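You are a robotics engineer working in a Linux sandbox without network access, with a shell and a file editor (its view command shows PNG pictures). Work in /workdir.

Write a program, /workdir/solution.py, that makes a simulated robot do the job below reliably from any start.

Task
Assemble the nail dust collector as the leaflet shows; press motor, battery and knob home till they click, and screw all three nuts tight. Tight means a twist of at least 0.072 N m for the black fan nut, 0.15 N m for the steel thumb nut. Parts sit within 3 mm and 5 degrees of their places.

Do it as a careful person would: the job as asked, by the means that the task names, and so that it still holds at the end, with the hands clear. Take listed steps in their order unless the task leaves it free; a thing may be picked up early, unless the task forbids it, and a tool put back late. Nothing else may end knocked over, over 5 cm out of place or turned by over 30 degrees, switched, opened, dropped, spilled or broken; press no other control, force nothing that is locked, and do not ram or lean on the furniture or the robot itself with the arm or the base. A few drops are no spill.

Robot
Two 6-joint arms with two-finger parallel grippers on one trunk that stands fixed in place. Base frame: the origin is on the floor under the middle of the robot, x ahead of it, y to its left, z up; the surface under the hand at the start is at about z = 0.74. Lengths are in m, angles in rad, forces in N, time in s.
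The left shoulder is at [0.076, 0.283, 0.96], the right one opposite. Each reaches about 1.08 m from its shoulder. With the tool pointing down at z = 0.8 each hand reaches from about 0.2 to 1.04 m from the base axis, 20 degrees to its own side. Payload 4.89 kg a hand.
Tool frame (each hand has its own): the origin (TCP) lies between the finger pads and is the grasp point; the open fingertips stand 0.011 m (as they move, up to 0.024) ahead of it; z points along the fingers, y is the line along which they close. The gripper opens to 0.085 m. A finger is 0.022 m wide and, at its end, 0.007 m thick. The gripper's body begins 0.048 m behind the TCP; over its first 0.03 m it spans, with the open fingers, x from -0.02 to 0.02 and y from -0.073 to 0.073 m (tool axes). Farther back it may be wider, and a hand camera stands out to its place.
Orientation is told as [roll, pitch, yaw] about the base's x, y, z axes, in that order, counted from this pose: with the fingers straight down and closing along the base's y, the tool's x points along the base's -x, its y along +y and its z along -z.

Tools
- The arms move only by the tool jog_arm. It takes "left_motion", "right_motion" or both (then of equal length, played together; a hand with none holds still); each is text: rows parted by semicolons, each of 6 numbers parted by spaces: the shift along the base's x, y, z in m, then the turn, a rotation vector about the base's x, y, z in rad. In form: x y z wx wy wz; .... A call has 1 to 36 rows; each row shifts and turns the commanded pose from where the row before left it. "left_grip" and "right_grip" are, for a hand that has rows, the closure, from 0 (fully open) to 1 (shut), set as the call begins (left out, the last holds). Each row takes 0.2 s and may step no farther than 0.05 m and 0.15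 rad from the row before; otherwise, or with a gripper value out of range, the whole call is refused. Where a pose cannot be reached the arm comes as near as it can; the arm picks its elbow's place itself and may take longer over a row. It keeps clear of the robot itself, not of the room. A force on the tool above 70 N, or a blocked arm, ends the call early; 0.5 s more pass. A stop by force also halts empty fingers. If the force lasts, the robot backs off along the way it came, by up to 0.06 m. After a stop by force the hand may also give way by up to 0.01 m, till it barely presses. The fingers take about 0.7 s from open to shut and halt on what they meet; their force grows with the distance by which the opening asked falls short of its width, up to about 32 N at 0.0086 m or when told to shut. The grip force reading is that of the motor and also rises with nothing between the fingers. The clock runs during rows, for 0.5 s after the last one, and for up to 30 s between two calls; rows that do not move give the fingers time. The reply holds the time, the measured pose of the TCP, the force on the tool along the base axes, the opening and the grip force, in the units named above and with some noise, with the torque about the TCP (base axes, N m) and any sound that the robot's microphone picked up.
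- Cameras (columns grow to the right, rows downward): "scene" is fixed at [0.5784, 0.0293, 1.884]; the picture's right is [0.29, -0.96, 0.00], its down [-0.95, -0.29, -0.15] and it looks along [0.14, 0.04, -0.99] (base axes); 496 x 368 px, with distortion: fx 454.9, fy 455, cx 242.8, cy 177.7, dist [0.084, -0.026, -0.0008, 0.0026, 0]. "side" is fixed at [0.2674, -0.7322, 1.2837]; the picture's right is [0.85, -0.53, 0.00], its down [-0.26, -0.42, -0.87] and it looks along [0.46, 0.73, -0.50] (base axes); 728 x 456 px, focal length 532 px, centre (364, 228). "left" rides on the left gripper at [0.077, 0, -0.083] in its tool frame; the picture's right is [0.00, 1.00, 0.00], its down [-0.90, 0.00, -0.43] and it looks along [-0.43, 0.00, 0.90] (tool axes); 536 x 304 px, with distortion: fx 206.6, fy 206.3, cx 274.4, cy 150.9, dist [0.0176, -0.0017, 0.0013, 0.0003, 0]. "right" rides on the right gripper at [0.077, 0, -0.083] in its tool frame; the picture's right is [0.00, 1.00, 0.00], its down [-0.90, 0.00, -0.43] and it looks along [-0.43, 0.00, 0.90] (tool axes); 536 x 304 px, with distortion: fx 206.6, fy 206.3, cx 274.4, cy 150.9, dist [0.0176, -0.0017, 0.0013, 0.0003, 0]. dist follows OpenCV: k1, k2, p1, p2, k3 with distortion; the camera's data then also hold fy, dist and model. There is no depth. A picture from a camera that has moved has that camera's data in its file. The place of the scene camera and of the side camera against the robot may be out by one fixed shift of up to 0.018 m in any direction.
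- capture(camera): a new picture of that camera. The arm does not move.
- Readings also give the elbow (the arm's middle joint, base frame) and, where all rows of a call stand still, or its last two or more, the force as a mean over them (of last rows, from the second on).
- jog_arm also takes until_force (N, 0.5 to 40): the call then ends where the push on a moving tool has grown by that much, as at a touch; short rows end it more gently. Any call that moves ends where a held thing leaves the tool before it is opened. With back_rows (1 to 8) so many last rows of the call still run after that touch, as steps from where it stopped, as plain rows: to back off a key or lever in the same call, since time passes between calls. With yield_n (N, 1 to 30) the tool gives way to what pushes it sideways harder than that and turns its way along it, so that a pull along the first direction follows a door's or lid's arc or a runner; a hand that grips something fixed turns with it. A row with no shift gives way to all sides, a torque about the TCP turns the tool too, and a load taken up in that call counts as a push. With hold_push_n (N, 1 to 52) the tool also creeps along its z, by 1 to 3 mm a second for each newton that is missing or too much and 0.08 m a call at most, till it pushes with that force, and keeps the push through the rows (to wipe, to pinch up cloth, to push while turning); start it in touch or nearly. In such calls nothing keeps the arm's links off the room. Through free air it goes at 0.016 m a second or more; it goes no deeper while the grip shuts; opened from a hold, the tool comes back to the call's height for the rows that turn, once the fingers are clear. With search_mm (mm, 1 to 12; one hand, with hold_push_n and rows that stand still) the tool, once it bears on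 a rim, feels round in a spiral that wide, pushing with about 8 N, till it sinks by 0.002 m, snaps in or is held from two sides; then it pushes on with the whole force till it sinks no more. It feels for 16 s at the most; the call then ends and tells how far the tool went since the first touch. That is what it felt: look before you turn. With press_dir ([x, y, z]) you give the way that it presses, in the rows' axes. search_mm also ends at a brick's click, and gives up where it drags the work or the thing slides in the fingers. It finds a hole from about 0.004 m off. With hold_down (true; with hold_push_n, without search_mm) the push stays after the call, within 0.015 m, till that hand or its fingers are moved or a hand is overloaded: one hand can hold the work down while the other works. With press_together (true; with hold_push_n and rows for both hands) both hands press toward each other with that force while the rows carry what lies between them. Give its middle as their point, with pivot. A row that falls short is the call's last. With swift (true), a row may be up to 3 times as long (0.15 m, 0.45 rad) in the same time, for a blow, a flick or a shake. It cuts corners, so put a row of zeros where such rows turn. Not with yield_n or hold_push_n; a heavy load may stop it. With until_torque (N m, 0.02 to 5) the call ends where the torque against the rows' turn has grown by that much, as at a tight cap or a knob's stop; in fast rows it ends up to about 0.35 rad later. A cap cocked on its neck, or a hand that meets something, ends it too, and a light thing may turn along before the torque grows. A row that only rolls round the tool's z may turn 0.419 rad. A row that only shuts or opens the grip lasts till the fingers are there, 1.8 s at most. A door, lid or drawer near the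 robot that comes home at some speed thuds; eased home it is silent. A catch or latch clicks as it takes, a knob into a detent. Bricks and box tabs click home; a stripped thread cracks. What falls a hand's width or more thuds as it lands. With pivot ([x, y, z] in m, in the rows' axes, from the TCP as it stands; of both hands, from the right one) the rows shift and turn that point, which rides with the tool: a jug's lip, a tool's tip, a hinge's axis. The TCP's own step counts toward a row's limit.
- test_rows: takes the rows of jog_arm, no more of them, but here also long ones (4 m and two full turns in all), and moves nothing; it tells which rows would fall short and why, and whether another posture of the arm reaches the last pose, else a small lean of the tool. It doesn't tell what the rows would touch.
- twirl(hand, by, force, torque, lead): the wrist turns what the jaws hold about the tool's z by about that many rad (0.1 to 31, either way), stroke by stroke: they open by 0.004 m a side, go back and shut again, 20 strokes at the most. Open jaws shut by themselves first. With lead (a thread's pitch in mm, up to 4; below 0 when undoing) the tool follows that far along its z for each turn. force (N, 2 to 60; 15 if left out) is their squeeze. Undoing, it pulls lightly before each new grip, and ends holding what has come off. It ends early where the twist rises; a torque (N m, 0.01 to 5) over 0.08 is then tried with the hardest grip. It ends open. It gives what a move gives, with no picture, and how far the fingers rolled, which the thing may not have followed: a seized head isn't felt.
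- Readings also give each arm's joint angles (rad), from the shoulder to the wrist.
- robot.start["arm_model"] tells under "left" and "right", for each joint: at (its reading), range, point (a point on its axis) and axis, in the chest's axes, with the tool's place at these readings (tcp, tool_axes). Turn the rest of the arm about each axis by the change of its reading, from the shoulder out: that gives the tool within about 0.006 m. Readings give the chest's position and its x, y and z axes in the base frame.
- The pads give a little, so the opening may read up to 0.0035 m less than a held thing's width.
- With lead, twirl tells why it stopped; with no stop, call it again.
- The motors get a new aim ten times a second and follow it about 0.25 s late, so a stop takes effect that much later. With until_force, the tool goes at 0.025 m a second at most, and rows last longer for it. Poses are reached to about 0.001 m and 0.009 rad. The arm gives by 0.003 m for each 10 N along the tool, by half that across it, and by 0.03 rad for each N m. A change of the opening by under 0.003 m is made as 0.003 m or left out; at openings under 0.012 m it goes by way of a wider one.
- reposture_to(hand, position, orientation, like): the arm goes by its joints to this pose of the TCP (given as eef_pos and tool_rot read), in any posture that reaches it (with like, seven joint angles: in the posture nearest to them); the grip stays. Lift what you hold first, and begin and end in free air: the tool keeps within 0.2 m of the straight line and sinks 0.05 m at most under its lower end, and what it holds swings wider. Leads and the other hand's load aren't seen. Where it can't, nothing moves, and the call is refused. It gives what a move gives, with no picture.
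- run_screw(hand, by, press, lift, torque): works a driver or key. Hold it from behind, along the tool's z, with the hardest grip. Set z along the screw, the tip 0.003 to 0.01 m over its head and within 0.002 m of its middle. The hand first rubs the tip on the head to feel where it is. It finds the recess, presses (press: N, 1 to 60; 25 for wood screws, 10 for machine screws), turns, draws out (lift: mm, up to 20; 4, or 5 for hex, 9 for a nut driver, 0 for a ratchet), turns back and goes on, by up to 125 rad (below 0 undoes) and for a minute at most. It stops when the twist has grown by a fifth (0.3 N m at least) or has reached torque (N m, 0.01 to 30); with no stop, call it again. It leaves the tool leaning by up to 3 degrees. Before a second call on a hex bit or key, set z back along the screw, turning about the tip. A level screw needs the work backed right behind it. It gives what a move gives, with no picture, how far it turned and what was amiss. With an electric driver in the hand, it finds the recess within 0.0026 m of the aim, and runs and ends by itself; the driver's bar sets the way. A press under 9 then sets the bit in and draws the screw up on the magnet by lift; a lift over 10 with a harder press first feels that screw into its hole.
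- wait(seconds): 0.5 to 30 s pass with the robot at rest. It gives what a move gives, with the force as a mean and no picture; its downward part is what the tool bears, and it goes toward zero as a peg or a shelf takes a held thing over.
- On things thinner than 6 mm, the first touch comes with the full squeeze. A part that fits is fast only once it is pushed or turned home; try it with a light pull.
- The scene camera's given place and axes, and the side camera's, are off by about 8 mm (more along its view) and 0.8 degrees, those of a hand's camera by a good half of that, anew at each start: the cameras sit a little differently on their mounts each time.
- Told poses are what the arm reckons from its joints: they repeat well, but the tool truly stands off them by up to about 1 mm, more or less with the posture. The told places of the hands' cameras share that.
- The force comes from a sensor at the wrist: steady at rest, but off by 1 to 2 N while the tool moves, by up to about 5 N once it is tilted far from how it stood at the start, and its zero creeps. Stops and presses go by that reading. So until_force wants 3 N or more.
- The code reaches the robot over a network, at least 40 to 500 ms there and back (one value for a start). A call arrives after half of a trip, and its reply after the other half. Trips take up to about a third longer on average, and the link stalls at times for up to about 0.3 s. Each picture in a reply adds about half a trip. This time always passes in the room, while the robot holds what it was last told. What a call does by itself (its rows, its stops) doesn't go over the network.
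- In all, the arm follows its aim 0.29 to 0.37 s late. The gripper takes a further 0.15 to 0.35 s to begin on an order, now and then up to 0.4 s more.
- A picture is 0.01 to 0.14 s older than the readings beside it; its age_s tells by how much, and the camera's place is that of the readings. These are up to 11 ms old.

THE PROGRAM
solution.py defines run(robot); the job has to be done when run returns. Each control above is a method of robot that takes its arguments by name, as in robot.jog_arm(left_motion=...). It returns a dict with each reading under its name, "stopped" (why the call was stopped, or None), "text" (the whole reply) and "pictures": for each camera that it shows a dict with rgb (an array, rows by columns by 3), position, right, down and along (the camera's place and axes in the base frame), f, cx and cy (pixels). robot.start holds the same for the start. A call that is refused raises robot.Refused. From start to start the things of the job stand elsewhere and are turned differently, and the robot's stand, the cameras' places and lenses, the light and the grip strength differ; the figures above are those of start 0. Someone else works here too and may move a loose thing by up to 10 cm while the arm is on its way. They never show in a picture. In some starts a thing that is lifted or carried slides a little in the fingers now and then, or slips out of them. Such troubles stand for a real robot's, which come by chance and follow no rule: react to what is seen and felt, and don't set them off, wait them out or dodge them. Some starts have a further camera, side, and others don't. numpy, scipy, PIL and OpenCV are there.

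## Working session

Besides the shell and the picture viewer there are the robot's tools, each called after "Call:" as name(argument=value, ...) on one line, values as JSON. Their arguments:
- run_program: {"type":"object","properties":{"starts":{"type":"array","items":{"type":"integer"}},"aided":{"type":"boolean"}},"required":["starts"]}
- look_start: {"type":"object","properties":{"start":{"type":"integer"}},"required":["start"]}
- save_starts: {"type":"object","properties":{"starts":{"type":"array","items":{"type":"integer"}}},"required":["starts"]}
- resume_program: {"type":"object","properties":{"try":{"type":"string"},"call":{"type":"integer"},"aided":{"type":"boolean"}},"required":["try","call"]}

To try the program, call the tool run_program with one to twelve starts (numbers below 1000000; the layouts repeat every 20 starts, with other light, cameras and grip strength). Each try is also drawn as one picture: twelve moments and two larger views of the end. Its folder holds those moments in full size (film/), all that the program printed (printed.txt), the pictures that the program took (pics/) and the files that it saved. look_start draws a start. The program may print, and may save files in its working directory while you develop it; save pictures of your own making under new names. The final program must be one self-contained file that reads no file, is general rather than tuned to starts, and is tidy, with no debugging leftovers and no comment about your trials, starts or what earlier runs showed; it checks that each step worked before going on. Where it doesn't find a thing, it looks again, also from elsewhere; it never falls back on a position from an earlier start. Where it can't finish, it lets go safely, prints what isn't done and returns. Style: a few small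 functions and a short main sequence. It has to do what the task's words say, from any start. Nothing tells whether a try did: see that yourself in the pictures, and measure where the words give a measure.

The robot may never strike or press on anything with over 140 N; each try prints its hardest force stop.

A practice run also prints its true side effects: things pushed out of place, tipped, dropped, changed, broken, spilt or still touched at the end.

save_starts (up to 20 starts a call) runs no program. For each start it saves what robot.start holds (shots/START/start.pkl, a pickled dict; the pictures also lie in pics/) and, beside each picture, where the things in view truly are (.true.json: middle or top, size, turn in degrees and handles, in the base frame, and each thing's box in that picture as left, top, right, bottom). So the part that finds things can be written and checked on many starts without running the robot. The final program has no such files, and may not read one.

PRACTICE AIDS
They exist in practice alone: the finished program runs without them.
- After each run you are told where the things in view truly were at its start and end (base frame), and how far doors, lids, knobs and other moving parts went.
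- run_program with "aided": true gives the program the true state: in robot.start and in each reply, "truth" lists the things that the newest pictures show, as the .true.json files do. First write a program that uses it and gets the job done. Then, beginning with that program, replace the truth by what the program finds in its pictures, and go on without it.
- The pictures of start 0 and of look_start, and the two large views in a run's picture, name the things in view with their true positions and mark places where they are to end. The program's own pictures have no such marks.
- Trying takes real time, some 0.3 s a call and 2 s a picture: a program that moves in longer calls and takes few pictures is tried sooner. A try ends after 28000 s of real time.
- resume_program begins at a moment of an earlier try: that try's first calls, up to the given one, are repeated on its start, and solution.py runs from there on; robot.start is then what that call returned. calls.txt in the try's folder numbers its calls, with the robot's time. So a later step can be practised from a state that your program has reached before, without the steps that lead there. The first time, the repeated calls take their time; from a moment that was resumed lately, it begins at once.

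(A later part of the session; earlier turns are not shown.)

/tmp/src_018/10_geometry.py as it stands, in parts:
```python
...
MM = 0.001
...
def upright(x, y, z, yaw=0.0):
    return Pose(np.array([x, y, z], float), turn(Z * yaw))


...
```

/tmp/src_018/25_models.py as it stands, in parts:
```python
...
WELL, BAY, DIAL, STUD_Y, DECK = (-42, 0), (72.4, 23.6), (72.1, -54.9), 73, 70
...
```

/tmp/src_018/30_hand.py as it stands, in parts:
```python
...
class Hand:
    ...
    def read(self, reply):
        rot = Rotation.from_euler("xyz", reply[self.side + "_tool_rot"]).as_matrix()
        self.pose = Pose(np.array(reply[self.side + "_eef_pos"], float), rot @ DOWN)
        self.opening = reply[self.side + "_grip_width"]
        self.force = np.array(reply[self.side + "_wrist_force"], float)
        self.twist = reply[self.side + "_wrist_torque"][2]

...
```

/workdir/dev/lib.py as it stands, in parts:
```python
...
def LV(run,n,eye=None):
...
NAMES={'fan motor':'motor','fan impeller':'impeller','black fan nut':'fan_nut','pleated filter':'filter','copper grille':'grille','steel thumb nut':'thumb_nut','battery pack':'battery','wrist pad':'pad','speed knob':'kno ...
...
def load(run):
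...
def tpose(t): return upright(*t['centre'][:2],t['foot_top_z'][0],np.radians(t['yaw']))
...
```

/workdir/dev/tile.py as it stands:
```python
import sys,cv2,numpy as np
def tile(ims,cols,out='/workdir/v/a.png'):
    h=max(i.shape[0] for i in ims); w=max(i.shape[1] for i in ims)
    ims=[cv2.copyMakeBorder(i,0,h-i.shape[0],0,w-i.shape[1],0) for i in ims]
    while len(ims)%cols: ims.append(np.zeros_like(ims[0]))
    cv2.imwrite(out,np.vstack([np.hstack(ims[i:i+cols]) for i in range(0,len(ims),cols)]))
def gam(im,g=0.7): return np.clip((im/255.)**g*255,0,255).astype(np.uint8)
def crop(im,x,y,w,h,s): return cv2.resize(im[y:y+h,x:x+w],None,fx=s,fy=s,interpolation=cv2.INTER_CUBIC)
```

```bash
cd /workdir && cat /tmp/st.py; for s in 68 69 70 72 73 74; do echo == $s; awk '/install =+ fan_nut/,/install =+ filter/' runs/018_start$s/log.txt | grep -E "until_torque|HEARD|bring_in" | cut -c1-200; done
```

```text
import re,glob,sys,numpy as np,collections
np.set_printoptions(suppress=True,precision=1,linewidth=170)
S=collections.defaultdict(list)
for run in sorted(glob.glob('/workdir/runs/%s_*'%sys.argv[1])):
    t=open(run+'/log.txt').read(); P=[]
    for m in re.finditer(r'STROKE (\d) (-?1) dz (\S+) F \[(.*?)\] tw (\S+) yaw (\S+) t (\S+) (\[.*?\]) ?(STOP)?',t):
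        F=np.array(m.group(4).split(),float); S[m.group(1),m.group(2)].append((float(m.group(3)),np.hypot(*F[:2]),F[2],abs(float(m.group(5))),float(m.group(7)),'pop' in m.group(8),bool(m.group(9))))
    for m in re.finditer(r'PROBE \[(.*?)\] \[(.*?)\] h (\S+) (\S+) F \[(.*?)\] (\[.*?\]) t(\S+)',t):
        P.append((*np.array(m.group(1).split(),float),float(m.group(3)),float(m.group(4)),m.group(6).count('pop'),float(m.group(7))))
    P=np.array(P); h1=P[:,2]<6.5; h2=P[:,3]<6.5
    print(run[-2:],''.join('#' if a else '+' if b else '.' for a,b in zip(h1,h2)),'centre',P[h2,:2].mean(0),'pops',P[[0,-1],4],'t',P[:,5].mean().round(1),'miss h',P[~h2,3].mean().round(1),'hit h',P[h2,3].mean().round(1),'stays',t.count('STAYS OUT'))
for k in sorted(S):
    a=np.array(S[k]); print(k,len(a),'dz %.1f lat %.1f fz %.1f tw %.3f t %.1f'%tuple(a[:,:5].mean(0)),'pops',int(a[:,5].sum()),'stops',int(a[:,6].sum()))
== 68
176@306 bring_in -> goal [622.9  29.  809.4] off [-0.4  0.4  4.4] v52 cpu0
178@310     l {'until_torque': 0.08} [622.7  28.7 813. ] yaw -2.35 F [-1.8 -1.7  6.9] T [-2.  3.  1.] w 20.0 ff 36  
184@323     l {'until_torque': 0.08} [622.3  28.6 809.9] yaw -2.35 F [-0.1 -1.6  4.3] T [-3. -3. -1.] w 20.0 ff 36 HEARD pop 
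185@325     l {} [622.3  28.5 809.9] yaw -2.35 F [ 0.2 -0.2  0.1] T [ 0.  1. -1.] w 28.4 ff 0 HEARD snap 
190@335     l {'until_torque': 0.08} [622.6  29.  810.4] yaw -2.35 F [-0.7  1.5  6.4] T [1. 7. 0.] w 20.0 ff 36  
196@347     l {'until_torque': 0.08} [622.7  29.1 810.5] yaw -2.35 F [-1.5  1.6  7.6] T [ 5.  5. -1.] w 20.0 ff 36  
202@360     l {'until_torque': 0.08} [621.9  28.4 809.8] yaw -2.35 F [-1.  -1.5  6.9] T [ 5. 15.  0.] w 20.0 ff 36  
208@372     l {'until_torque': 0.08} [622.2  28.7 809.8] yaw -2.35 F [ 0.3 -2.6  3.9] T [ 9.  9. -1.] w 20.0 ff 36  
214@384     l {'until_torque': 0.08} [621.6  28.2 809.6] yaw -2.34 F [ 1.3 -0.7  3.7] T [-10. -11.  -2.] w 20.0 ff 36  
220@397     l {'until_torque': 0.08} [621.6  28.1 809.8] yaw -2.35 F [ 0.4 -1.8  3.9] T [-8.  6.  1.] w 19.6 ff 36  
226@407     l {'until_torque': 0.08} [621.9  29.5 811. ] yaw 2.12 F [ 0.2 -0.5  0.3] T [13. -5. -9.] w 19.6 ff 36  r3 torque
== 69
198@377 bring_in -> goal [705.2  16.1 809. ] off [-0.3  0.5  4.3] v59 cpu0
200@381     l {'until_torque': 0.08} [705.   15.7 812.5] yaw -2.35 F [-1.5 -2.6  4.4] T [ 2. 14.  0.] w 19.6 ff 38  
206@394     l {'until_torque': 0.08} [705.3  16.1 810. ] yaw -2.34 F [-0.8 -0.1  3.8] T [ 3. -2.  0.] w 19.6 ff 38  
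212@408     l {'until_torque': 0.08} [705.3  16.  809.6] yaw -2.35 F [-0.2  0.5  3.6] T [13.  6.  0.] w 19.6 ff 37  
218@421     l {'until_torque': 0.08} [704.3  15.5 809.8] yaw -2.35 F [ 0.2 -1.3  3.6] T [5. 2. 1.] w 19.6 ff 38 HEARD pop 
219@423     l {} [704.   16.3 807.8] yaw -2.35 F [ 0.2 -0.6  0.4] T [ 7.  3. -1.] w 27.8 ff 0 HEARD snap 
224@434     l {'until_torque': 0.08} [705.1  15.9 811.1] yaw -2.35 F [0.3 1.2 4.5] T [ 8. 11.  0.] w 19.6 ff 38  
230@447     l {'until_torque': 0.08} [705.   15.9 810.3] yaw -2.34 F [-0.7  1.2  4.8] T [1. 1. 1.] w 19.6 ff 38  
236@460     l {'until_torque': 0.08} [703.9  15.1 810. ] yaw -2.35 F [-1.1 -4.4  3.8] T [-10.   0.   1.] w 19.6 ff 39  
242@473     l {'until_torque': 0.08} [704.2  15.4 809.9] yaw -2.35 F [ 0.8 -1.6  4.1] T [6. 6. 5.] w 20.0 ff 38  
248@484     l {'until_torque': 0.08} [704.8  15.7 810.6] yaw 2.21 F [ 1.7 -0.4  0.4] T [ 10.   4. -11.] w 19.6 ff 38  r2 torque
== 70
148@262 bring_in -> goal [630.1  24.3 809.3] off [-0.1  0.3  4.1] v46 cpu0
150@266     l {'until_torque': 0.08} [630.2  24.2 812.4] yaw -2.35 F [-1.   0.8  4.3] T [5. 5. 0.] w 20.0 ff 32  
156@279     l {'until_torque': 0.08} [629.3  23.7 810.8] yaw -2.35 F [-0.4 -0.3  5.9] T [ 1. 23.  0.] w 19.6 ff 33  
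162@292     l {'until_torque': 0.08} [629.6  24.4 809.9] yaw -2.35 F [-1.6 -1.7  4.3] T [-10.  11.   0.] w 19.6 ff 32 HEARD pop 
163@294     l {} [629.5  24.3 809.9] yaw -2.35 F [0.8 0.5 0. ] T [-9. 10.  0.] w 27.6 ff 0 HEARD snap 
168@304     l {'until_torque': 0.08} [629.5  24.2 809.7] yaw -2.35 F [ 2.3 -2.1  3.9] T [-2. 13. -1.] w 19.6 ff 33  
174@317     l {'until_torque': 0.08} [629.4  24.2 810.5] yaw -2.35 F [2.3 1.2 5.7] T [ 3. 12.  2.] w 19.6 ff 33  
180@331     l {'until_torque': 0.08} [629.2  24.1 810.1] yaw -2.35 F [-0.1  2.2  6.2] T [-1. 11.  1.] w 19.6 ff 33  
186@343     l {'until_torque': 0.08} [629.8  24.1 810. ] yaw -2.34 F [-0.4  1.5  6.6] T [6. 9. 0.] w 19.6 ff 33  
192@356     l {'until_torque': 0.08} [629.1  23.9 809.7] yaw -2.34 F [ 1.2 -2.9  3.3] T [-13.  21.   3.] w 19.6 ff 33  
198@367     l {'until_torque': 0.08} [629.3  24.9 810.5] yaw 1.99 F [ 0.7 -0.2  0.5] T [ 2. 15. -8.] w 19.6 ff 33  r3 torque
== 72
148@281 bring_in -> goal [664.7  75.1 809.2] off [-0.6  0.6  3.9] v46 cpu0
150@285     l {'until_torque': 0.08} [664.   75.1 812.5] yaw -2.35 F [-1.9  0.4  5.2] T [3. 2. 1.] w 19.6 ff 27  
156@298     l {'until_torque': 0.08} [664.7  75.5 810.2] yaw -2.34 F [-1.   0.5  4.6] T [-4.  8.  1.] w 19.6 ff 26  
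162@311     l {'until_torque': 0.08} [663.9  75.  810. ] yaw -2.35 F [-2.2 -2.3  5. ] T [ 1.  7. -1.] w 19.6 ff 27  
168@324     l {'until_torque': 0.08} [663.7  75.1 809.9] yaw -2.35 F [-0.3 -1.6  3.9] T [-19.  -8.   1.] w 19.6 ff 26  
174@337     l {'until_torque': 0.08} [663.2  74.6 811.1] yaw -2.35 F [ 0.  -0.7  6.1] T [7. 5. 0.] w 19.6 ff 27 HEARD pop 
175@340     l {} [663.2  74.5 811.1] yaw -2.35 F [-0.1 -0.2  0. ] T [ 2. -1. -1.] w 28.0 ff 0 HEARD snap 
180@350     l {'until_torque': 0.08} [663.4  74.8 809.7] yaw -2.35 F [-0.5  1.5  3.8] T [10. -7.  2.] w 19.6 ff 26  
186@364     l {'until_torque': 0.08} [663.  75. 810.] yaw -2.34 F [-1.5 -3.   4.5] T [-3. 17.  0.] w 20.0 ff 27  
192@377     l {'until_torque': 0.08} [664.   75.5 809.8] yaw -2.34 F [-1.8  0.   4.1] T [  7. -10.   5.] w 20.0 ff 27  
198@388     l {'until_torque': 0.08} [663.9  74.9 810.4] yaw 2.13 F [-0.7 -2.2  0.2] T [11. -1.  3.] w 20.0 ff 27  r3 torque
== 73
148@290 bring_in -> goal [673.7  20.5 808.9] off [-0.2  0.2  4.2] v46 cpu0
150@294     l {'until_torque': 0.08} [673.3  20.6 812.5] yaw -2.35 F [0.4 2.1 3.9] T [-15.  24.   2.] w 19.8 ff 37  
156@308     l {'until_torque': 0.08} [673.7  20.8 810.2] yaw -2.35 F [0.1 1.2 3.4] T [-7. 20.  1.] w 19.8 ff 37  
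162@322     l {'until_torque': 0.08} [673.4  20.4 809.9] yaw -2.35 F [ 0.  -0.9  4. ] T [-8. 26.  1.] w 19.5 ff 36  
168@336     l {'until_torque': 0.08} [672.9  20.8 809.7] yaw -2.35 F [-0.8  1.2  2.9] T [-12.  16.   0.] w 19.5 ff 37 HEARD pop 
169@339     l {} [672.9  20.8 809.8] yaw -2.35 F [ 1.   1.3 -0.7] T [-19.  15.  -1.] w 27.5 ff 0 HEARD snap 
174@351     l {'until_torque': 0.08} [672.1  20.3 810.5] yaw -2.35 F [ 1.  -1.5  3.5] T [-29.  23.   1.] w 19.5 ff 37 HEARD pop 
175@353     l {} [672.1  20.  810.4] yaw -2.35 F [ 1.2  1.7 -0.5] T [-23.  18.   0.] w 27.5 ff 0 HEARD snap 
180@365     l {'until_torque': 0.08} [672.7  20.4 810.2] yaw -2.34 F [0.6 2.6 3.9] T [-12.  23.   1.] w 19.5 ff 37  
186@378     l {'until_torque': 0.08} [672.8  20.7 810. ] yaw -2.35 F [0.1 3.  3.8] T [-3. 27.  1.] w 19.5 ff 37  
192@392     l {'until_torque': 0.08} [672.2  20.2 810.3] yaw -2.34 F [ 1.7 -0.8  5.6] T [-9. 23.  5.] w 19.5 ff 37  
198@404     l {'until_torque': 0.08} [672.8  21.1 810.6] yaw 2.18 F [ 1.9  1.4 -0.3] T [-19.  24.  -6.] w 19.5 ff 37  r3 torque
== 74
148@267 bring_in -> goal [653.1  95.7 809.4] off [-0.2  0.3  4.1] v46 cpu0
150@271     l {'until_torque': 0.08} [652.9  95.7 812.9] yaw -2.35 F [-0.8  0.2  4.7] T [9. 9. 1.] w 19.6 ff 30  
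156@284     l {'until_torque': 0.08} [653.2  95.7 810.1] yaw -2.34 F [-1.3  0.4  4.3] T [ 5. -1.  3.] w 19.6 ff 30  
162@297     l {'until_torque': 0.08} [652.4  95.3 810.4] yaw -2.35 F [-1.1 -2.9  6. ] T [-1.  5.  2.] w 19.6 ff 30  
168@310     l {'until_torque': 0.08} [652.2  95.7 810.2] yaw -2.35 F [-1.  -3.1  6.8] T [1. 3. 2.] w 19.6 ff 30 HEARD pop 
169@313     l {} [652.2  95.6 810.3] yaw -2.35 F [-0.2 -0.4  0.4] T [ 8. -4.  0.] w 27.5 ff 0 HEARD snap 
174@323     l {'until_torque': 0.08} [652.   95.4 810. ] yaw -2.35 F [-0.7 -2.2  6.5] T [2. 0. 4.] w 19.6 ff 30  
180@336     l {'until_torque': 0.08} [652.5  95.6 809.6] yaw -2.34 F [0.9 2.4 4.6] T [16.  3.  0.] w 19.6 ff 30  
186@350     l {'until_torque': 0.08} [652.3  95.7 809.8] yaw -2.35 F [0.7 3.1 4.3] T [12.  2.  2.] w 19.6 ff 30  
192@363     l {'until_torque': 0.08} [651.5  95.3 810. ] yaw -2.35 F [-1.4 -1.6  4.8] T [12.  4.  8.] w 20.1 ff 30  
198@374     l {'until_torque': 0.08} [651.9  96.2 810.5] yaw 2.06 F [ 0.8 -0.1  0.8] T [ 9. -2. -9.] w 19.6 ff 29  r3 torque
```

```bash
cd /workdir && ls runs | sed 's/_start.*//' | uniq -c; ls dev; grep -l twirl runs/*/calls.txt | head -20; grep -l yield_n runs/*/calls.txt | head
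```

```text
      1 002
      1 003
      1 004
      1 005
      1 006
      1 007
      2 008
      4 009
     10 010
      4 011
      1 012
     10 013
      4 014
     12 015
     12 016
     12 017
     12 018
     12 019
ba.py
base.py
cases.py
debug.py
dims.py
dims2.py
dims3.py
drops.py
dsum.py
exp1.py
exp2.py
exp3.py
exp4.py
exp5.py
exp_common.py
fing.py
lib.py
montage.py
mount2.npy
mountL.npy
mountR.npy
off.py
slips.py
strokes.py
summ.py
sweep.py
t.py
tile.py
touch.py
tri.py
truths.py
runs/008_start10/calls.txt
runs/008_start2/calls.txt
runs/009_start10/calls.txt
runs/012_start10/calls.txt
```

```bash
cd /workdir && for r in 008_start10 008_start2 009_start10 012_start10; do echo == $r; grep twirl runs/$r/calls.txt | cut -c1-250 | head -8; ls runs/$r | head -8 | tr '\n' ' '; done; grep -i -B1 -A3 twirl runs/012_start10/printed.txt | cut -c1-300 | head -60
```

```text
== 008_start10
81 202.0 s twirl
82 262.7 s twirl
169 481.8 s twirl
170 542.4 s twirl
195 647.4 s twirl
calls.txt film film.png pics printed.txt solution.py state.pkl view000.pkl == 008_start2
81 197.4 s twirl
82 262.8 s twirl
169 491.3 s twirl
170 554.9 s twirl
200 669.8 s twirl
calls.txt film film.png pics printed.txt solution.py state.pkl view000.pkl == 009_start10
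149 306.7 s twirl
calls.txt film film.png pics printed.txt solution.py view000.pkl view001.pkl == 012_start10
175 297.8 s twirl
176 310.7 s twirl
calls.txt film film.png printed.txt solution.py   hold [11, 4, 4, 5, 3, 3, 1, -1]
  twirl {'by': 3, 'force': 60, 'torque': 0.3} 297.8 [557.4  25.9 854.5] F [0.4 0.1 0.1] T [-1.  4.  0.] w 36.0 | fingers rolled: 3.002 / strokes: 3
0.0, 1.599, 2.176, 1.578, 1.939]
right_elbow: [0.255, -0.2971, 1.3171]
chest position: [0.0, 0.0, 0.96]
--
strokes: 3
  twirl {'by': 3, 'force': 60, 'torque': 0.16} 310.7 [557.4  25.9 854.5] F [0.4 0.2 0. ] T [-1.  5.  0.] w 35.7 | fingers rolled: 0.0 / strokes: 2 / stopped: the twist at the wrist rose to the torque asked for
71, 1.3171]
chest position: [0.0, 0.0, 0.96]
chest axes: [[1.0, 0.0, 0.0], [0.0, 1.0, 0.0], [0.0, 0.0, 1.0]]
```

```bash
cd /workdir && for r in 008_start10 008_start2 009_start10; do echo == $r; grep -i -E "twirl|heard" runs/$r/printed.txt | cut -c1-330 | head -20; done; cat dev/exp5.py | head -60
```

```text
== 008_start10
  press 25 {} (rel [ 1.1 -0.  -0.1]) 55.4 [630.8  24.4 775.6] F [-2.3  2.2 21.9] T [12.  8.  1.] w 38.0 | heard: snap
  twirl {'by': 31, 'lead': 0.8, 'torque': 0.1} 202.0 [630.8  25.  811.9] F [-0.3  0.5 -0.1] T [-9. -5.  1.] w 29.6 | fingers rolled: 18.675 / strokes: 7
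  twirl {'by': 31, 'lead': 0.8, 'torque': 0.1} 262.7 [630.4  24.9 810.2] F [0.6 0.5 0.3] T [-11.   7.   1.] w 29.6 | fingers rolled: 15.882 / strokes: 6
  twirl {'by': 31, 'lead': 0.8, 'torque': 0.2} 481.8 [703.7  21.8 857.8] F [ 0.5 -0.2  0.5] T [5. 7. 0.] w 35.7 | fingers rolled: 17.977 / strokes: 7
  twirl {'by': 31, 'lead': 0.8, 'torque': 0.2} 542.4 [703.6  21.5 856.4] F [ 0.3 -0.6  0.4] T [11.  5.  0.] w 35.7 | fingers rolled: 15.708 / strokes: 6
  twirl {'by': 31, 'lead': 0.8, 'torque': 0.2} 647.4 [557.   27.9 858.1] F [ 0.8 -0.4  0.4] T [ 6. 12.  0.] w 35.7 | fingers rolled: 17.802 / strokes: 7
  press 25 {} (rel [ 0.3  1.  -5.8]) 792.6 [571.1 -86.1 833.2] F [-0.9  4.1 24.7] T [ 9. 17.  1.] w 25.5 | heard: snap
== 008_start2
  press 25 {} (rel [ 0.5 -0.4  1. ]) 60.1 [608.1  12.8 777.6] F [-7.4  3.6 25. ] T [13.  0.  2.] w 38.0 | heard: snap
  twirl {'by': 31, 'lead': 0.8, 'torque': 0.1} 197.4 [607.9  13.3 811.7] F [-0.5 -0.2  0. ] T [4. 2. 5.] w 19.5 | heard: pop / fingers rolled: 13.352 / strokes: 6 / stopped: it has come off its thread and is still held
  twirl {'by': 31, 'lead': 0.8, 'torque': 0.1} 262.8 [607.7  13.8 809.5] F [-0.3 -0.4  0.1] T [ 4. -6. -1.] w 29.7 | heard: snap / fingers rolled: 17.977 / strokes: 7
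  twirl {'by': 31, 'lead': 0.8, 'torque': 0.2} 491.3 [680.3  11.1 859.4] F [ 0.  -0.4 -0.1] T [ 5. -2.  1.] w 35.3 | fingers rolled: 17.977 / strokes: 7
  twirl {'by': 31, 'lead': 0.8, 'torque': 0.2} 554.9 [680.3  11.1 857.6] F [ 0.1 -0.7  0. ] T [ 9. -1.  1.] w 35.3 | fingers rolled: 15.708 / strokes: 6
  twirl {'by': 31, 'lead': 0.8, 'torque': 0.2} 669.8 [533.5  16.4 860.5] F [-0.4 -0.6  0. ] T [ 9. -8.  1.] w 35.6 | fingers rolled: 17.802 / strokes: 7
  press 25 {} (rel [ 0.3  0.  -1.2]) 820.9 [548.5 -98.8 838.2] F [-5.9  7.2 25.3] T [27.  5.  0.] w 26.1 | heard: snap
== 009_start10
  twirl {'by': 6, 'lead': 0.8, 'torque': 0.2} 306.7 [703.6  20.9 860.7] F [0.4 0.2 0.6] T [-1.  6.  0.] w 36.0 | fingers rolled: 6.004 / strokes: 3

def roll(h,by,step=.4,**kw):
    n=math.ceil(abs(by)/step); ax=h.aim.R[:,2]
    return h.jog([np.r_[0,0,0,ax*by/n]]*n,**kw)
def tz(h): return h.reply[h.side+'_wrist_torque'][2]
def zero(h,n=8):
    o=[]
    for i in range(n): h.jog([STILL]); o.append(tz(h))
    return np.mean(o),np.std(o)
def manual(h,w,lim=2.7,tq=.08):
    p0=h.pose.p.copy(); tot=0
    for k in range(12):
        y0=heading(h.pose.R)
        ok=roll(h,y0+lim,until_torque=tq); tot+=y0-heading(h.pose.R); show(h,'stroke %d tot %.1f'%(k,tot))
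        if not ok: return
        h.jog([STILL]*2,w+.008); roll(h,-(lim-heading(h.aim.R)))
        h.go(Pose(p0-Z*(.0008*tot/2/np.pi+.0005),facing(lim)),rest=0); h.jog([STILL]*3,0)
def curve(h,w,n,step,rest=1):
    h.set_opening(w+.008); roll(h,-(1.5-heading(h.aim.R))); z=zero(h); h.set_opening(0); out=[]
    for k in range(n):
        h.jog([np.r_[0,0,0,h.aim.R[:,2]*step]]+[STILL]*rest); out.append(round(100*tz(h)))
    print('curve',step,'zero %.3f %.3f'%z,'ff',h.reply[h.side+'_finger_force'],out)
    out=[]
    for k in range(8): h.jog([STILL]); out.append(round(100*tz(h)))
    print('  hold',out)
def run(robot):
    R=Hand(robot,'right')
    manual(R,.024)
    curve(R,.024,30,.04)
    curve(R,.024,20,.1,0)
    twirl(R,by=3,force=60,torque=0.3); print(R.reply['text'][-200:])
    twirl(R,by=3,force=60,torque=0.16); print(R.reply['text'][-200:])
    curve(R,.024,24,-.04)
    release(R,.036)
```

```bash
cd /workdir && export OMP_NUM_THREADS=1 OPENBLAS_NUM_THREADS=1 && ./py /tmp/st.py 019 | head -12; cat > /tmp/b.py <<'E'
from lib import *
import re
for run in sorted(glob.glob('/workdir/runs/019_*')):
    t=open(run+'/log.txt').read(); p=t.split('=========== fan_nut')[1].split('BEGIN')[0]
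    n=int(re.findall(r'check_load v(\d+)',p)[-1]); d=pickle.load(open(run+'/view%03d.pkl'%n,'rb'))
    v=LV(os.path.basename(run),n); T={NAMES.get(x['name']):x for x in d['truth']}
    m=re.findall(r'refit_housing -> True \[(.*?)\] y(\S+)',p)[-1]; H=upright(*np.array(m[0].split(),float)*MM,np.radians(float(m[1])))
    est=H(np.r_[WELL,0]*MM); nut=v.tool(d['load'][1]); 
    f=lambda k: np.array(T[k]['centre'])[:2]*1e3 if k in T else np.full(2,np.nan)
    print(run[-2:],d['side'][0],'seat est',est[:2]*1e3,'true well',tpose(T['housing'])(np.r_[WELL,0]*MM)[:2]*1e3-est[:2]*1e3,'motor',f('motor')-est[:2]*1e3,'imp',f('impeller')-est[:2]*1e3,'| nut true-est',f('fan_nut')-nut[:2]*1e3,'load',d['load'][1]*1e3, T.get('fan_nut',{}).get('centre'))
E
./py /tmp/b.py
```

```text
63 #.++#....+#..... centre [-0.1  1.1] pops [0. 0.] t 4.3 miss h 9.0 hit h 4.4 stays 3
64 +######+#+##.... centre [0.1 0.4] pops [1. 1.] t 4.2 miss h 8.2 hit h 5.4 stays 4
65 #.##+.....++.... centre [-0.3  0.5] pops [0. 0.] t 4.2 miss h 8.5 hit h 4.0 stays 2
66 #+###+##+##+..+. centre [0.1 0.3] pops [0. 1.] t 4.4 miss h 8.3 hit h 5.4 stays 1
67 ...#......+..... centre [-0.9  1.2] pops [1. 1.] t 4.5 miss h 7.2 hit h 6.4 stays 0
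68 #+###+#++#+#.... centre [0.1 0.5] pops [1. 1.] t 4.1 miss h 7.8 hit h 5.4 stays 1
69 #.+####.####++.. centre [-0.4  0.2] pops [0. 1.] t 4.6 miss h 7.8 hit h 5.0 stays 0
70 #.+#+....+##.... centre [-0.4  0.9] pops [0. 0.] t 4.2 miss h 8.7 hit h 4.2 stays 1
71 ...####+..+###.. centre [-0.7  0. ] pops [1. 1.] t 4.4 miss h 7.0 hit h 4.9 stays 1
72 #+##+....+#..... centre [0.  0.8] pops [0. 0.] t 4.4 miss h 8.8 hit h 4.2 stays 0
73 #+##.......#.... centre [-0.   0.6] pops [0. 1.] t 4.6 miss h 8.5 hit h 4.1 stays 1
74 ++###......#.... centre [-0.1  0.5] pops [0. 0.] t 4.4 miss h 8.6 hit h 3.8 stays 0
63 l seat est [655.9 118.6] true well [-0.2  0.2] motor [ 0.1 -0.6] imp [0.1 0.4] | nut true-est [ 0.1 -0.3] load [ 0.3  0.  26.4] [0.656, 0.118, 0.816]
64 l seat est [597.5  36.6] true well [0.8 0.4] motor [0.5 0.4] imp [0.5 0.4] | nut true-est [0.1 0.1] load [-0.2 -0.  26.7] [0.598, 0.036, 0.816]
65 l seat est [672.1  97.8] true well [-0.4  0.2] motor [-0.1  0.2] imp [-0.1  0.2] | nut true-est [ 0.  -0.1] load [ 0.1  0.  26.4] [0.672, 0.098, 0.817]
66 l seat est [649.1  16.2] true well [ 0.4 -0.2] motor [-0.1 -0.2] imp [-0.1 -0.2] | nut true-est [ 0.9 -0.3] load [-0.  -0.  26.3] [0.65, 0.016, 0.817]
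67 l seat est [624.7  41.3] true well [-0.2  0.2] motor [-0.7  0.7] imp [-0.7 -0.3] | nut true-est [-0.3 -0.5] load [ 0.1 -0.  27.2] [0.624, 0.041, 0.816]
68 l seat est [623.1  29.1] true well [-0.3 -0.1] motor [-0.1 -0.1] imp [-0.1 -0.1] | nut true-est [ 0.2 -0.4] load [ 0.2  0.  26.9] [0.623, 0.028, 0.817]
69 l seat est [705.4  15.8] true well [-0.6 -0.8] motor [-0.4 -0.8] imp [-0.4 -0.8] | nut true-est [-0.1 -0.8] load [-0.4 -0.  27.3] [0.706, 0.015, 0.817]
70 l seat est [630.3  24.8] true well [ 0.9 -0.8] motor [ 0.7 -0.8] imp [ 0.7 -0.8] | nut true-est [-0.3 -0.5] load [-0.2 -0.  26.9] [0.631, 0.024, 0.817]
71 l seat est [599.7  11.9] true well [-1.2  0.1] motor [-0.7  0.1] imp [-0.7 -0.9] | nut true-est [-0.4 -1.2] load [ 0.3  0.  26.9] [0.599, 0.011, 0.817]
72 l seat est [664.8  74.9] true well [ 0.8 -0.2] motor [0.2 0.1] imp [0.2 0.1] | nut true-est [-0.5 -0.3] load [ 0.1 -0.  26.7] [0.665, 0.075, 0.817]
73 l seat est [673.5  20.6] true well [0.2 0.2] motor [0.5 0.4] imp [0.5 0.4] | nut true-est [-0.   0.5] load [-0.2 -0.  27.2] [0.673, 0.021, 0.817]
74 l seat est [652.6  96. ] true well [-0.3 -0. ] motor [0.4 0. ] imp [0.4 1. ] | nut true-est [0.5 0. ] load [-0.1  0.  26.5] [0.653, 0.096, 0.817]
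```

```bash
cd /workdir && export OMP_NUM_THREADS=1 OPENBLAS_NUM_THREADS=1 && grep -h PROBE runs/019_start72/log.txt | cut -c1-150; awk '/BEGIN/,/STROKE/' runs/019_start72/log.txt | head -24 | cut -c1-170; cat > /tmp/b2.py <<'E'
import re,glob,numpy as np
np.set_printoptions(suppress=True,precision=2)
A=[]
for run in sorted(glob.glob('/workdir/runs/019_*')):
    t=open(run+'/log.txt').read()
    P=np.array([(*np.array(m.group(1).split(),float),*np.array(m.group(2).split(),float),float(m.group(3)),float(m.group(4)),*np.array(m.group(5).split(),float)) for m in re.finditer(r'PROBE \[(.*?)\] \[(.*?)\] h (\S+) (\S+) F \[(.*?)\]',t)])
    hit=P[:,5]<6.5; print(run[-2:],'p0 mean',P[:,:2].mean(0),'miss drift',(P[~hit,2:4]-P[~hit,:2]).mean(0),'hit end',P[hit,2:4].mean(0),'hitF',P[hit,6:].mean(0))
E
./py /tmp/b2.py
```

```text
152@294 PROBE [-0.1  0.1] [-0.5  0.2] h 4.0 4.0 F [-1.6  1.1  4.8] ['snap'] t4.8
156@302 PROBE [ 1.2 -0.1] [0.8 0.1] h 8.1 4.1 F [-6.3  2.5  8.9] ['snap'] t4.4
160@309 PROBE [1.2 0.8] [0.3 0.7] h 4.2 4.2 F [-1.2  0.6  4.3] ['snap'] t4.7
164@317 PROBE [-0.1  1.4] [-0.3  1. ] h 4.1 4.0 F [-1.4  0.1  4.6] ['snap'] t4.8
168@324 PROBE [-1.1 -0.1] [-0.9  0.5] h 8.1 5.0 F [-0.5  2.3 -0.2] ['snap'] t4.4
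172@331 PROBE [-0.7 -0.4] [-0.4 -0.1] h 8.8 8.1 F [-0.8  2.   4. ] ['snap'] t4.5
176@338 PROBE [ 0.2 -1.4] [ 0.8 -1.9] h 9.3 9.3 F [-0.9  0.7  4.7] ['snap'] t4.3
180@344 PROBE [1.3 0.3] [0.5 0.4] h 9.0 8.2 F [-3.2 -0.3  4.2] ['snap'] t4.2
184@351 PROBE [1.8 1.1] [1.9 0.7] h 9.2 9.1 F [-2.  -0.6  4.6] ['snap'] t4.2
188@358 PROBE [0.1 2.1] [0.5 2. ] h 8.0 3.8 F [-2.1 -0.1  5.3] ['snap'] t4.2
192@366 PROBE [-0.9  1.4] [-0.7  1.6] h 4.1 4.0 F [-1.6  0.3  4.6] ['snap'] t4.6
196@373 PROBE [-1.8 -0.1] [-1.7  0.7] h 8.2 7.7 F [1.4 1.8 4.2] ['snap'] t4.4
200@380 PROBE [-2.  -0.5] [-1.3 -0.9] h 9.3 9.1 F [-1.   0.7  5.9] ['snap'] t4.3
204@386 PROBE [-1.1 -1.7] [-0.9 -1.9] h 9.4 9.3 F [-1.8  0.   4.3] ['snap'] t4.2
208@393 PROBE [-0.7 -1.9] [ 0.2 -1.9] h 9.4 9.3 F [-2.3  0.6  6.6] ['snap'] t4.2
212@400 PROBE [ 1.2 -0.9] [ 1.4 -1. ] h 9.2 9.1 F [-1.2  0.6  4.8] ['snap'] t4.2
148@286 BEGIN ['snap']
151@291     l {'until_force': 4} [664.3  75.3 813.2] yaw 2.35 F [-0.5 -0.2  0.8] T [ 4. -7.  1.] w 20.0 ff 27  r6 touch
152@294     l {'hold_push_n': 5} [664.3  75.2 813.2] yaw 2.35 F [-1.6  1.1  4.8] T [-2. -1.  2.] w 20.0 ff 27  
152@294 PROBE [-0.1  0.1] [-0.5  0.2] h 4.0 4.0 F [-1.6  1.1  4.8] ['snap'] t4.8
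155@299     l {'until_force': 4} [665.4  74.9 817.3] yaw 2.35 F [-0.6  0.2  0.5] T [-1.  0.  0.] w 20.0 ff 27  r5 touch
156@302     l {'hold_push_n': 5} [665.6  75.1 813.3] yaw 2.35 F [-6.3  2.5  8.9] T [ 6. 21.  1.] w 20.0 ff 27  
156@302 PROBE [ 1.2 -0.1] [0.8 0.1] h 8.1 4.1 F [-6.3  2.5  8.9] ['snap'] t4.4
159@306     l {'until_force': 4} [665.1  75.7 813.4] yaw 2.35 F [ 0.1 -0.2  0.5] T [-3. -1.  2.] w 20.0 ff 27  r6 touch
160@309     l {'hold_push_n': 5} [665.1  75.7 813.4] yaw 2.35 F [-1.2  0.6  4.3] T [0. 5. 1.] w 20.0 ff 27  
160@309 PROBE [1.2 0.8] [0.3 0.7] h 4.2 4.2 F [-1.2  0.6  4.3] ['snap'] t4.7
163@314     l {'until_force': 4} [664.4  76.1 813.3] yaw 2.35 F [ 0.  -0.3  0.4] T [3. 0. 1.] w 20.0 ff 27  r6 touch
164@317     l {'hold_push_n': 5} [664.5  76.  813.2] yaw 2.35 F [-1.4  0.1  4.6] T [7. 0. 1.] w 20.0 ff 27  
164@317 PROBE [-0.1  1.4] [-0.3  1. ] h 4.1 4.0 F [-1.4  0.1  4.6] ['snap'] t4.8
167@321     l {'until_force': 4} [663.8  75.1 817.3] yaw 2.35 F [0.3 0.8 0.8] T [ 0. -1.  0.] w 20.0 ff 27  r4 touch
168@324     l {'hold_push_n': 5} [663.9  75.5 814.2] yaw 2.35 F [-0.5  2.3 -0.2] T [12. -3.  0.] w 20.0 ff 27  
168@324 PROBE [-1.1 -0.1] [-0.9  0.5] h 8.1 5.0 F [-0.5  2.3 -0.2] ['snap'] t4.4
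171@328     l {'until_force': 4} [664.4  74.5 818. ] yaw 2.35 F [-0.6  1.2  0.9] T [-7. -7. -1.] w 20.0 ff 27  r5 touch
172@331     l {'hold_push_n': 5} [664.4  74.9 817.3] yaw 2.35 F [-0.8  2.   4. ] T [-3. -3.  0.] w 20.0 ff 27  
172@331 PROBE [-0.7 -0.4] [-0.4 -0.1] h 8.8 8.1 F [-0.8  2.   4. ] ['snap'] t4.5
175@335     l {'until_force': 4} [665.3  73.4 818.5] yaw 2.35 F [-0.6  0.5  0.7] T [-8. -8.  1.] w 20.0 ff 27  r4 touch
176@338     l {'hold_push_n': 5} [665.6  73.1 818.5] yaw 2.35 F [-0.9  0.7  4.7] T [-6. -4.  1.] w 20.0 ff 27  
176@338 PROBE [ 0.2 -1.4] [ 0.8 -1.9] h 9.3 9.3 F [-0.9  0.7  4.7] ['snap'] t4.3
179@342     l {'until_force': 4} [666.1  75.3 818.2] yaw 2.35 F [-0.8 -0.1  0.4] T [ 4. -4.  0.] w 20.0 ff 27  r4 touch
180@344     l {'hold_push_n': 5} [665.3  75.4 817.4] yaw 2.35 F [-3.2 -0.3  4.2] T [ 4. 11.  0.] w 20.0 ff 27  
63 p0 mean [0.02 0.09] miss drift [0.14 0.07] hit end [-0.47  0.87] hitF [-2.38  0.68  4.95]
64 p0 mean [-0.09 -0.05] miss drift [0.35 0.4 ] hit end [0.28 0.4 ] hitF [-0.94  0.76  5.18]
65 p0 mean [ 0.17 -0.06] miss drift [-0.09 -0.04] hit end [-0.62  1.1 ] hitF [-1.33  0.97  5.08]
66 p0 mean [-0.08 -0.01] miss drift [0.53 0.13] hit end [0.19 0.32] hitF [-0.78  0.78  4.68]
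67 p0 mean [-0.11  0.13] miss drift [ 0.09 -0.09] hit end [-1.1  1.2] hitF [-1.1  0.8  4.9]
68 p0 mean [-0.04 -0.11] miss drift [0.25 1.02] hit end [0.1  0.38] hitF [-0.78 -0.33  4.83]
69 p0 mean [-0.02 -0.09] miss drift [-0.12  0.3 ] hit end [-0.23  0.39] hitF [-0.47  1.53  4.33]
70 p0 mean [-0.04  0.02] miss drift [0.18 0.01] hit end [-0.53  0.81] hitF [-1.5   0.63  4.09]
71 p0 mean [0.01 0.07] miss drift [-0.33 -0.01] hit end [-0.44 -0.02] hitF [-0.77  1.1   3.97]
72 p0 mean [-0.09  0.01] miss drift [ 0.26 -0.04] hit end [-0.11  0.87] hitF [-2.1   0.97  4.61]
73 p0 mean [ 0.   -0.05] miss drift [0.06 0.05] hit end [-0.22  0.64] hitF [-0.88  1.96  5.14]
74 p0 mean [-0.    0.01] miss drift [-0.01  0.  ] hit end [-0.22  0.57] hitF [-1.25  1.23  4.97]
```

```bash
cd /workdir && for s in 63 64 65; do echo == $s; grep -E "HEARD|STAYS|hold_push_n': 30" runs/019_start$s/log.txt | cut -c1-190; done
```

```text
== 63
88@172     l {'hold_push_n': 30} [656.9 118.4 774.7] yaw 0.10 F [-7.   3.7 26.5] T [ 0. 10.  2.] w 38.1 ff 29 HEARD snap 
217@402     l {'hold_push_n': 5, 'search_mm': 4} [653.  118.5 814.4] yaw 2.35 F [-1.1 -0.8  2.7] T [-5. -5. -1.] w 19.5 ff 28 HEARD pop r10 it sank and bears again, or is held from two sides
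236@445     l {'hold_push_n': 30} [654.2 119.4 805.8] yaw 2.35 F [-5.4  4.3 27.3] T [-6.  5.  0.] w 19.5 ff 29  
239@450 STAYS OUT
241@456     l {'until_torque': 0.08} [653.  119.  798.9] yaw -2.35 F [1.7 2.7 6.7] T [ 3. -1.  4.] w 25.9 ff 29 HEARD snap 
245@462     l {} [654.  119.5 806.9] yaw -2.35 F [-0.9  0.9 -0.2] T [-4. -5. -1.] w 19.5 ff 29 HEARD pop 
246@465     l {'hold_push_n': 30} [654.1 119.6 805.7] yaw -2.35 F [-9.3  3.9 30.6] T [ 5. 20.  0.] w 19.5 ff 29  
247@468     l {} [654.2 119.7 805.9] yaw -2.35 F [-0.3  0.8 -0.3] T [-11.  -4.  -2.] w 27.2 ff 0 HEARD snap 
317@605     l {'until_torque': 0.08, 'hold_push_n': 10} [652.8 120.4 808.3] yaw 2.35 F [-0.2 -3.5 10.5] T [-5. -1. -1.] w 19.5 ff 29 HEARD pop 
318@607     l {} [652.7 120.4 808.4] yaw 2.35 F [-0.7  0.1  0.1] T [ -2. -10.   0.] w 27.5 ff 0 HEARD snap 
327@625     l {'until_torque': 0.08, 'hold_push_n': 18} [651.8 121.3 811.6] yaw 2.35 F [-6.1  2.7 17.6] T [-2.  4. -2.] w 19.8 ff 29 HEARD pop 
328@628     l {} [651.7 121.3 811.7] yaw 2.35 F [-0.7  0.9 -0.1] T [-13. -11.  -1.] w 27.5 ff 0 HEARD snap 
331@632     l {} [651.5 120.2 806.1] yaw 2.35 F [-1.2  2.3  5.3] T [-14.  -3.  -1.] w 19.8 ff 29 HEARD pop 
332@634     l {'hold_push_n': 30} [651.7 120.1 805.9] yaw 2.35 F [-9.2  5.1 30.6] T [-4. 22. -3.] w 19.8 ff 29  
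333@637     l {} [652.  120.2 806.1] yaw 2.35 F [-1.1  0.1  0.3] T [ -1. -15.  -1.] w 28.5 ff 0 HEARD snap 
355@678     l {'until_torque': 0.08} [650.4 121.2 809.3] yaw 2.35 F [-5.3  3.  15.9] T [ 4. 12. -2.] w 19.5 ff 29 HEARD pop 
360@688     l {'hold_push_n': 30} [650.9 121.2 805.9] yaw 2.35 F [-9.2  4.3 31. ] T [-10.  21.  -1.] w 19.5 ff 29 HEARD snap 
361@691     l {} [651.2 121.3 805.9] yaw 2.35 F [-0.9  0.6  0.3] T [ -7. -13.   2.] w 27.2 ff 0 HEARD pop 
363@694 STAYS OUT
364@700     l {'until_torque': 0.08, 'hold_push_n': 10} [650.4 120.6 796.4] yaw -2.35 F [-1.  -1.3  9.3] T [-11.  -7.   7.] w 25.9 ff 28 HEARD snap 
374@721     l {'until_torque': 0.08, 'hold_push_n': 18} [650.3 121.  806.4] yaw -2.35 F [-6.7  3.3 17.9] T [-5.  1.  2.] w 19.5 ff 29 HEARD pop 
379@730     l {'hold_push_n': 30} [650.7 121.5 806. ] yaw -2.35 F [-6.3  3.3 29.7] T [13.  7.  1.] w 19.5 ff 29  
382@736 STAYS OUT
471@908     l {'until_torque': 0.08, 'hold_push_n': 18} [650.1 121.  809.7] yaw 2.35 F [-2.7  0.  17.5] T [-2. 17.  0.] w 19.5 ff 29 HEARD snap 
493@947     l {} [648.3 121.4 809.3] yaw -2.35 F [-0.7 -2.9 -0.1] T [-10. -24.   0.] w 19.5 ff 28 HEARD pop 
494@950     l {'hold_push_n': 30} [648.9 121.4 806. ] yaw -2.35 F [-6.5  0.7 31.6] T [8. 9. 2.] w 19.5 ff 29  
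497@956     l {} [648.7 121.7 806. ] yaw -2.35 F [ 0.4  0.6 16.7] T [-7. -9.  1.] w 19.5 ff 29 HEARD snap 
== 64
115@197     l {'hold_push_n': 30} [598.2  36.9 774.8] yaw 0.03 F [-3.7  5.1 28.9] T [36. 24.  2.] w 38.1 ff 23 HEARD snap 
179@301     l {'hold_push_n': 5} [598.2  36.6 813.5] yaw 2.35 F [-3.3  2.7  9.4] T [1. 4. 1.] w 19.9 ff 24 HEARD pop 
262@444     l {'hold_push_n': 30} [597.6  37.1 806.4] yaw 2.35 F [-3.8  2.8 26.5] T [6. 6. 0.] w 19.6 ff 24 HEARD snap 
273@464     l {'until_torque': 0.08} [597.4  36.6 812.1] yaw 2.35 F [-2.5 -1.4  6.7] T [ 4. 10. -2.] w 19.6 ff 24 HEARD pop 
274@466     l {} [597.4  36.5 812.1] yaw 2.35 F [-0.3  0.  -0.2] T [ 0. -3. -1.] w 28.0 ff 0 HEARD snap 
317@543     l {'until_torque': 0.08} [596.2  36.2 812.3] yaw 2.35 F [-3.   1.8  9.4] T [10.  2. -1.] w 19.6 ff 24 HEARD pop 
318@546     l {} [596.2  36.3 812.4] yaw 2.35 F [-0.2 -0.2  0.7] T [ 2. -3.  0.] w 27.7 ff 0 HEARD snap 
339@584     l {'until_torque': 0.08, 'hold_push_n': 10} [596.3  36.3 808. ] yaw 2.35 F [ 0.1 -4.4 10.4] T [-12.  16.  -1.] w 19.6 ff 24 HEARD pop 
340@587     l {} [596.2  36.3 808.1] yaw 2.35 F [-0.2  0.1  0.5] T [-2. -3.  0.] w 27.2 ff 0 HEARD snap 
349@604     l {'until_torque': 0.08, 'hold_push_n': 18} [595.4  37.  809.1] yaw 2.34 F [-5.8  3.2 18.1] T [ 8.  4. -2.] w 19.6 ff 24 HEARD pop 
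354@613     l {'hold_push_n': 30} [596.2  36.  791.9] yaw 2.35 F [-6.4  0.9 30. ] T [10. 18. -1.] w 25.5 ff 24 HEARD snap 
365@634     l {'until_torque': 0.08} [595.4  37.8 808.2] yaw 2.35 F [-0.5 -1.7  5.8] T [ -8. -11.  -2.] w 19.6 ff 24 HEARD pop 
370@643     l {'hold_push_n': 30} [595.6  36.9 806.4] yaw 2.35 F [-5.5  3.1 29.4] T [11.  2.  1.] w 19.6 ff 24 HEARD snap 
386@671     l {'until_torque': 0.08, 'hold_push_n': 10} [594.9  37.5 808.3] yaw -2.35 F [-3.1  1.6  9.1] T [2. 5. 2.] w 19.6 ff 24 HEARD pop 
391@680     l {'hold_push_n': 30} [594.   36.8 806.5] yaw -2.35 F [-8.5  4.5 31.6] T [15. 13.  0.] w 19.6 ff 24 HEARD snap 
392@683     l {} [594.4  36.7 806.5] yaw -2.35 F [-0.5  0.5  0.2] T [-7. -5.  1.] w 27.2 ff 0 HEARD pop 
394@686 STAYS OUT
395@688     l {'until_torque': 0.08, 'hold_push_n': 10} [594.2  37.5 797.6] yaw -1.22 F [-0.2 -0.3  1.2] T [10.  5.  0.] w 25.5 ff 23 HEARD snap r4 torque
417@727     l {'until_torque': 0.08} [593.   38.6 811. ] yaw 2.35 F [-3.5  4.  10.5] T [16.  6. -2.] w 19.6 ff 24 HEARD pop 
422@736     l {'hold_push_n': 30} [594.4  37.1 806.4] yaw 2.35 F [-2.9  3.2 29.3] T [ 0. 11. -1.] w 19.6 ff 24  
425@741 STAYS OUT
427@743     l {'until_torque': 0.08} [594.   38.5 796.9] yaw 1.41 F [-0.1  0.3  1. ] T [ 2.  1. -1.] w 25.5 ff 24 HEARD snap r3 torque
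463@811     l {} [592.3  38.9 811.1] yaw -2.35 F [-1.2  2.5  0.5] T [20.  8. -3.] w 19.6 ff 24 HEARD pop 
464@814     l {'hold_push_n': 30} [592.9  38.9 806.2] yaw -2.35 F [-10.7   8.9  30.1] T [25. 22. -2.] w 19.6 ff 24  
467@819 STAYS OUT
469@824     l {'until_torque': 0.08} [592.5  39.1 798.1] yaw 2.34 F [-3.2  4.8  6. ] T [11.  5. -5.] w 26.0 ff 24 HEARD snap 
475@835     l {'until_torque': 0.08} [593.2  39.1 807.7] yaw -2.35 F [-1.6  7.1 13.9] T [15.  4.  1.] w 19.6 ff 24 HEARD pop 
480@843     l {'hold_push_n': 30} [592.   38.8 806.2] yaw -2.35 F [-7.7  4.4 29.3] T [16. 11.  1.] w 19.6 ff 24 HEARD snap 
495@873     l {'until_torque': 0.08, 'hold_push_n': 10} [592.8  38.7 808.3] yaw 2.34 F [ 0.4 -3.4  8.8] T [-4.  2. -1.] w 19.6 ff 24 HEARD pop 
500@881     l {'hold_push_n': 30} [591.4  40.2 806.3] yaw 2.35 F [-9.1  1.8 31.9] T [ 7. 10. -3.] w 19.6 ff 24  
503@886 STAYS OUT
504@889     l {'until_torque': 0.08, 'hold_push_n': 18} [592.3  39.1 793.7] yaw 0.74 F [-1.2  0.3  0.2] T [ -5. -14.   1.] w 26.0 ff 24 HEARD snap r5 torque
543@960     l {} [591.   39.8 807.8] yaw -2.35 F [-0.2  0.4  0.9] T [-4.  0.  0.] w 27.7 ff 0 HEARD pop 
== 65
88@167     l {'hold_push_n': 30} [673.4  97.7 774.7] yaw -0.02 F [-5.7  4.5 30.2] T [ 1. 18.  9.] w 38.1 ff 29 HEARD snap 
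217@398     l {'hold_push_n': 5, 'search_mm': 4} [672.8  95.6 813.4] yaw 2.34 F [ 0.  -0.9  4.9] T [ -7. -15.   0.] w 19.6 ff 28 HEARD pop  the left tool went since the first touch: [0.0019,
236@437     l {'hold_push_n': 30} [673.3  95.6 805.9] yaw 2.35 F [-4.5  3.5 28.3] T [ 9. 19.  3.] w 19.6 ff 28  
239@443 STAYS OUT
241@445     l {'until_torque': 0.08} [670.5  97.1 798.1] yaw 1.33 F [0.4 0.4 1.3] T [ 5. -1.  1.] w 26.0 ff 29 HEARD snap r4 torque
245@453     l {} [670.9  97.4 812.2] yaw -2.35 F [-1.8  1.9  0.4] T [7. 6. 1.] w 19.6 ff 29 HEARD pop 
246@456     l {'hold_push_n': 30} [670.8  97.9 805.8] yaw -2.35 F [-12.4   9.1  30.1] T [18. 23.  1.] w 19.6 ff 29  
249@461 STAYS OUT
289@537     l {'until_torque': 0.08} [670.6  97.4 802.6] yaw 1.27 F [0.4 0.7 0.2] T [-1. -1.  2.] w 25.5 ff 28 HEARD snap r4 torque
301@561     l {'until_torque': 0.08} [670.9  98.7 810.2] yaw -2.34 F [-2.5  4.8 13.1] T [ 0. 14.  1.] w 19.6 ff 29 HEARD pop 
302@563     l {} [670.8  98.7 810.2] yaw -2.34 F [ 0.2  0.2 -0.2] T [-3.  4.  0.] w 27.7 ff 0 HEARD snap 
377@704     l {'until_torque': 0.08} [668.6 100.5 811. ] yaw -2.35 F [-0.7  3.   4.6] T [  8. -10.   3.] w 19.6 ff 29 HEARD pop 
378@706     l {} [668.3 100.4 811. ] yaw -2.35 F [-0.1  0.1  0. ] T [-1. -1.  3.] w 27.7 ff 0 HEARD snap 
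```

```bash
cd /workdir && awk -F@ '$1>=225 && $1<=262' runs/019_start63/log.txt | cut -c1-170; sed -n '225,250p' runs/019_start63/calls.txt | cut -c1-200
```

```text
225@420     l {'until_torque': 0.08} [654.3 119.9 809.5] yaw -2.35 F [1.2 3.9 5.1] T [13. -5.  1.] w 19.5 ff 29  
231@433     l {'until_torque': 0.08} [653.9 119.3 809.4] yaw -2.35 F [1.3 1.7 4.2] T [ 3. -4.  1.] w 19.5 ff 29  
236@445     l {'hold_push_n': 30} [654.2 119.4 805.8] yaw 2.35 F [-5.4  4.3 27.3] T [-6.  5.  0.] w 19.5 ff 29  
239@450 STAYS OUT
241@456     l {'until_torque': 0.08} [653.  119.  798.9] yaw -2.35 F [1.7 2.7 6.7] T [ 3. -1.  4.] w 25.9 ff 29 HEARD snap 
242@458 STROKE 0 1 dz -0.5 F [1.6 2.6 6.5] tw 0.04 yaw -2.35 t 5.4 ['snap'] 
245@462     l {} [654.  119.5 806.9] yaw -2.35 F [-0.9  0.9 -0.2] T [-4. -5. -1.] w 19.5 ff 29 HEARD pop 
246@465     l {'hold_push_n': 30} [654.1 119.6 805.7] yaw -2.35 F [-9.3  3.9 30.6] T [ 5. 20.  0.] w 19.5 ff 29  
247@468     l {} [654.2 119.7 805.9] yaw -2.35 F [-0.3  0.8 -0.3] T [-11.  -4.  -2.] w 27.2 ff 0 HEARD snap 
251@478     l {'until_torque': 0.08} [654.1 119.6 797.6] yaw 2.35 F [-0.2  0.9  5.9] T [ -7. -20.  -6.] w 25.6 ff 29  
252@480 STROKE 0 -1 dz -1.1 F [0.5 0.4 5.6] tw -0.06 yaw 2.35 t 6.6 [] 
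257@489     l {'until_torque': 0.08} [654.  119.6 807.4] yaw -2.35 F [-1.   2.4 12.7] T [8. 0. 0.] w 19.5 ff 28  
258@491 STROKE 1 1 dz -0.9 F [-0.6  2.5 12.4] tw 0.00 yaw -2.35 t 4.2 [] 
225 419.5 s jog_arm
226 421.9 s jog_arm
227 425.1 s jog_arm
228 426.4 s jog_arm
229 428.4 s jog_arm
230 429.4 s jog_arm
231 433.1 s jog_arm
232 435.5 s jog_arm
233 438.7 s jog_arm
234 439.9 s jog_arm
235 441.9 s jog_arm
236 444.7 s jog_arm
237 447.1 s jog_arm
238 448.3 s jog_arm
239 450.3 s jog_arm
240 451.3 s jog_arm
241 455.7 s jog_arm
242 457.9 s jog_arm
243 458.9 s jog_arm
244 460.2 s jog_arm
245 462.3 s jog_arm
246 465.1 s jog_arm
247 468.0 s jog_arm
248 469.2 s jog_arm
249 471.1 s jog_arm
250 472.1 s jog_arm
```

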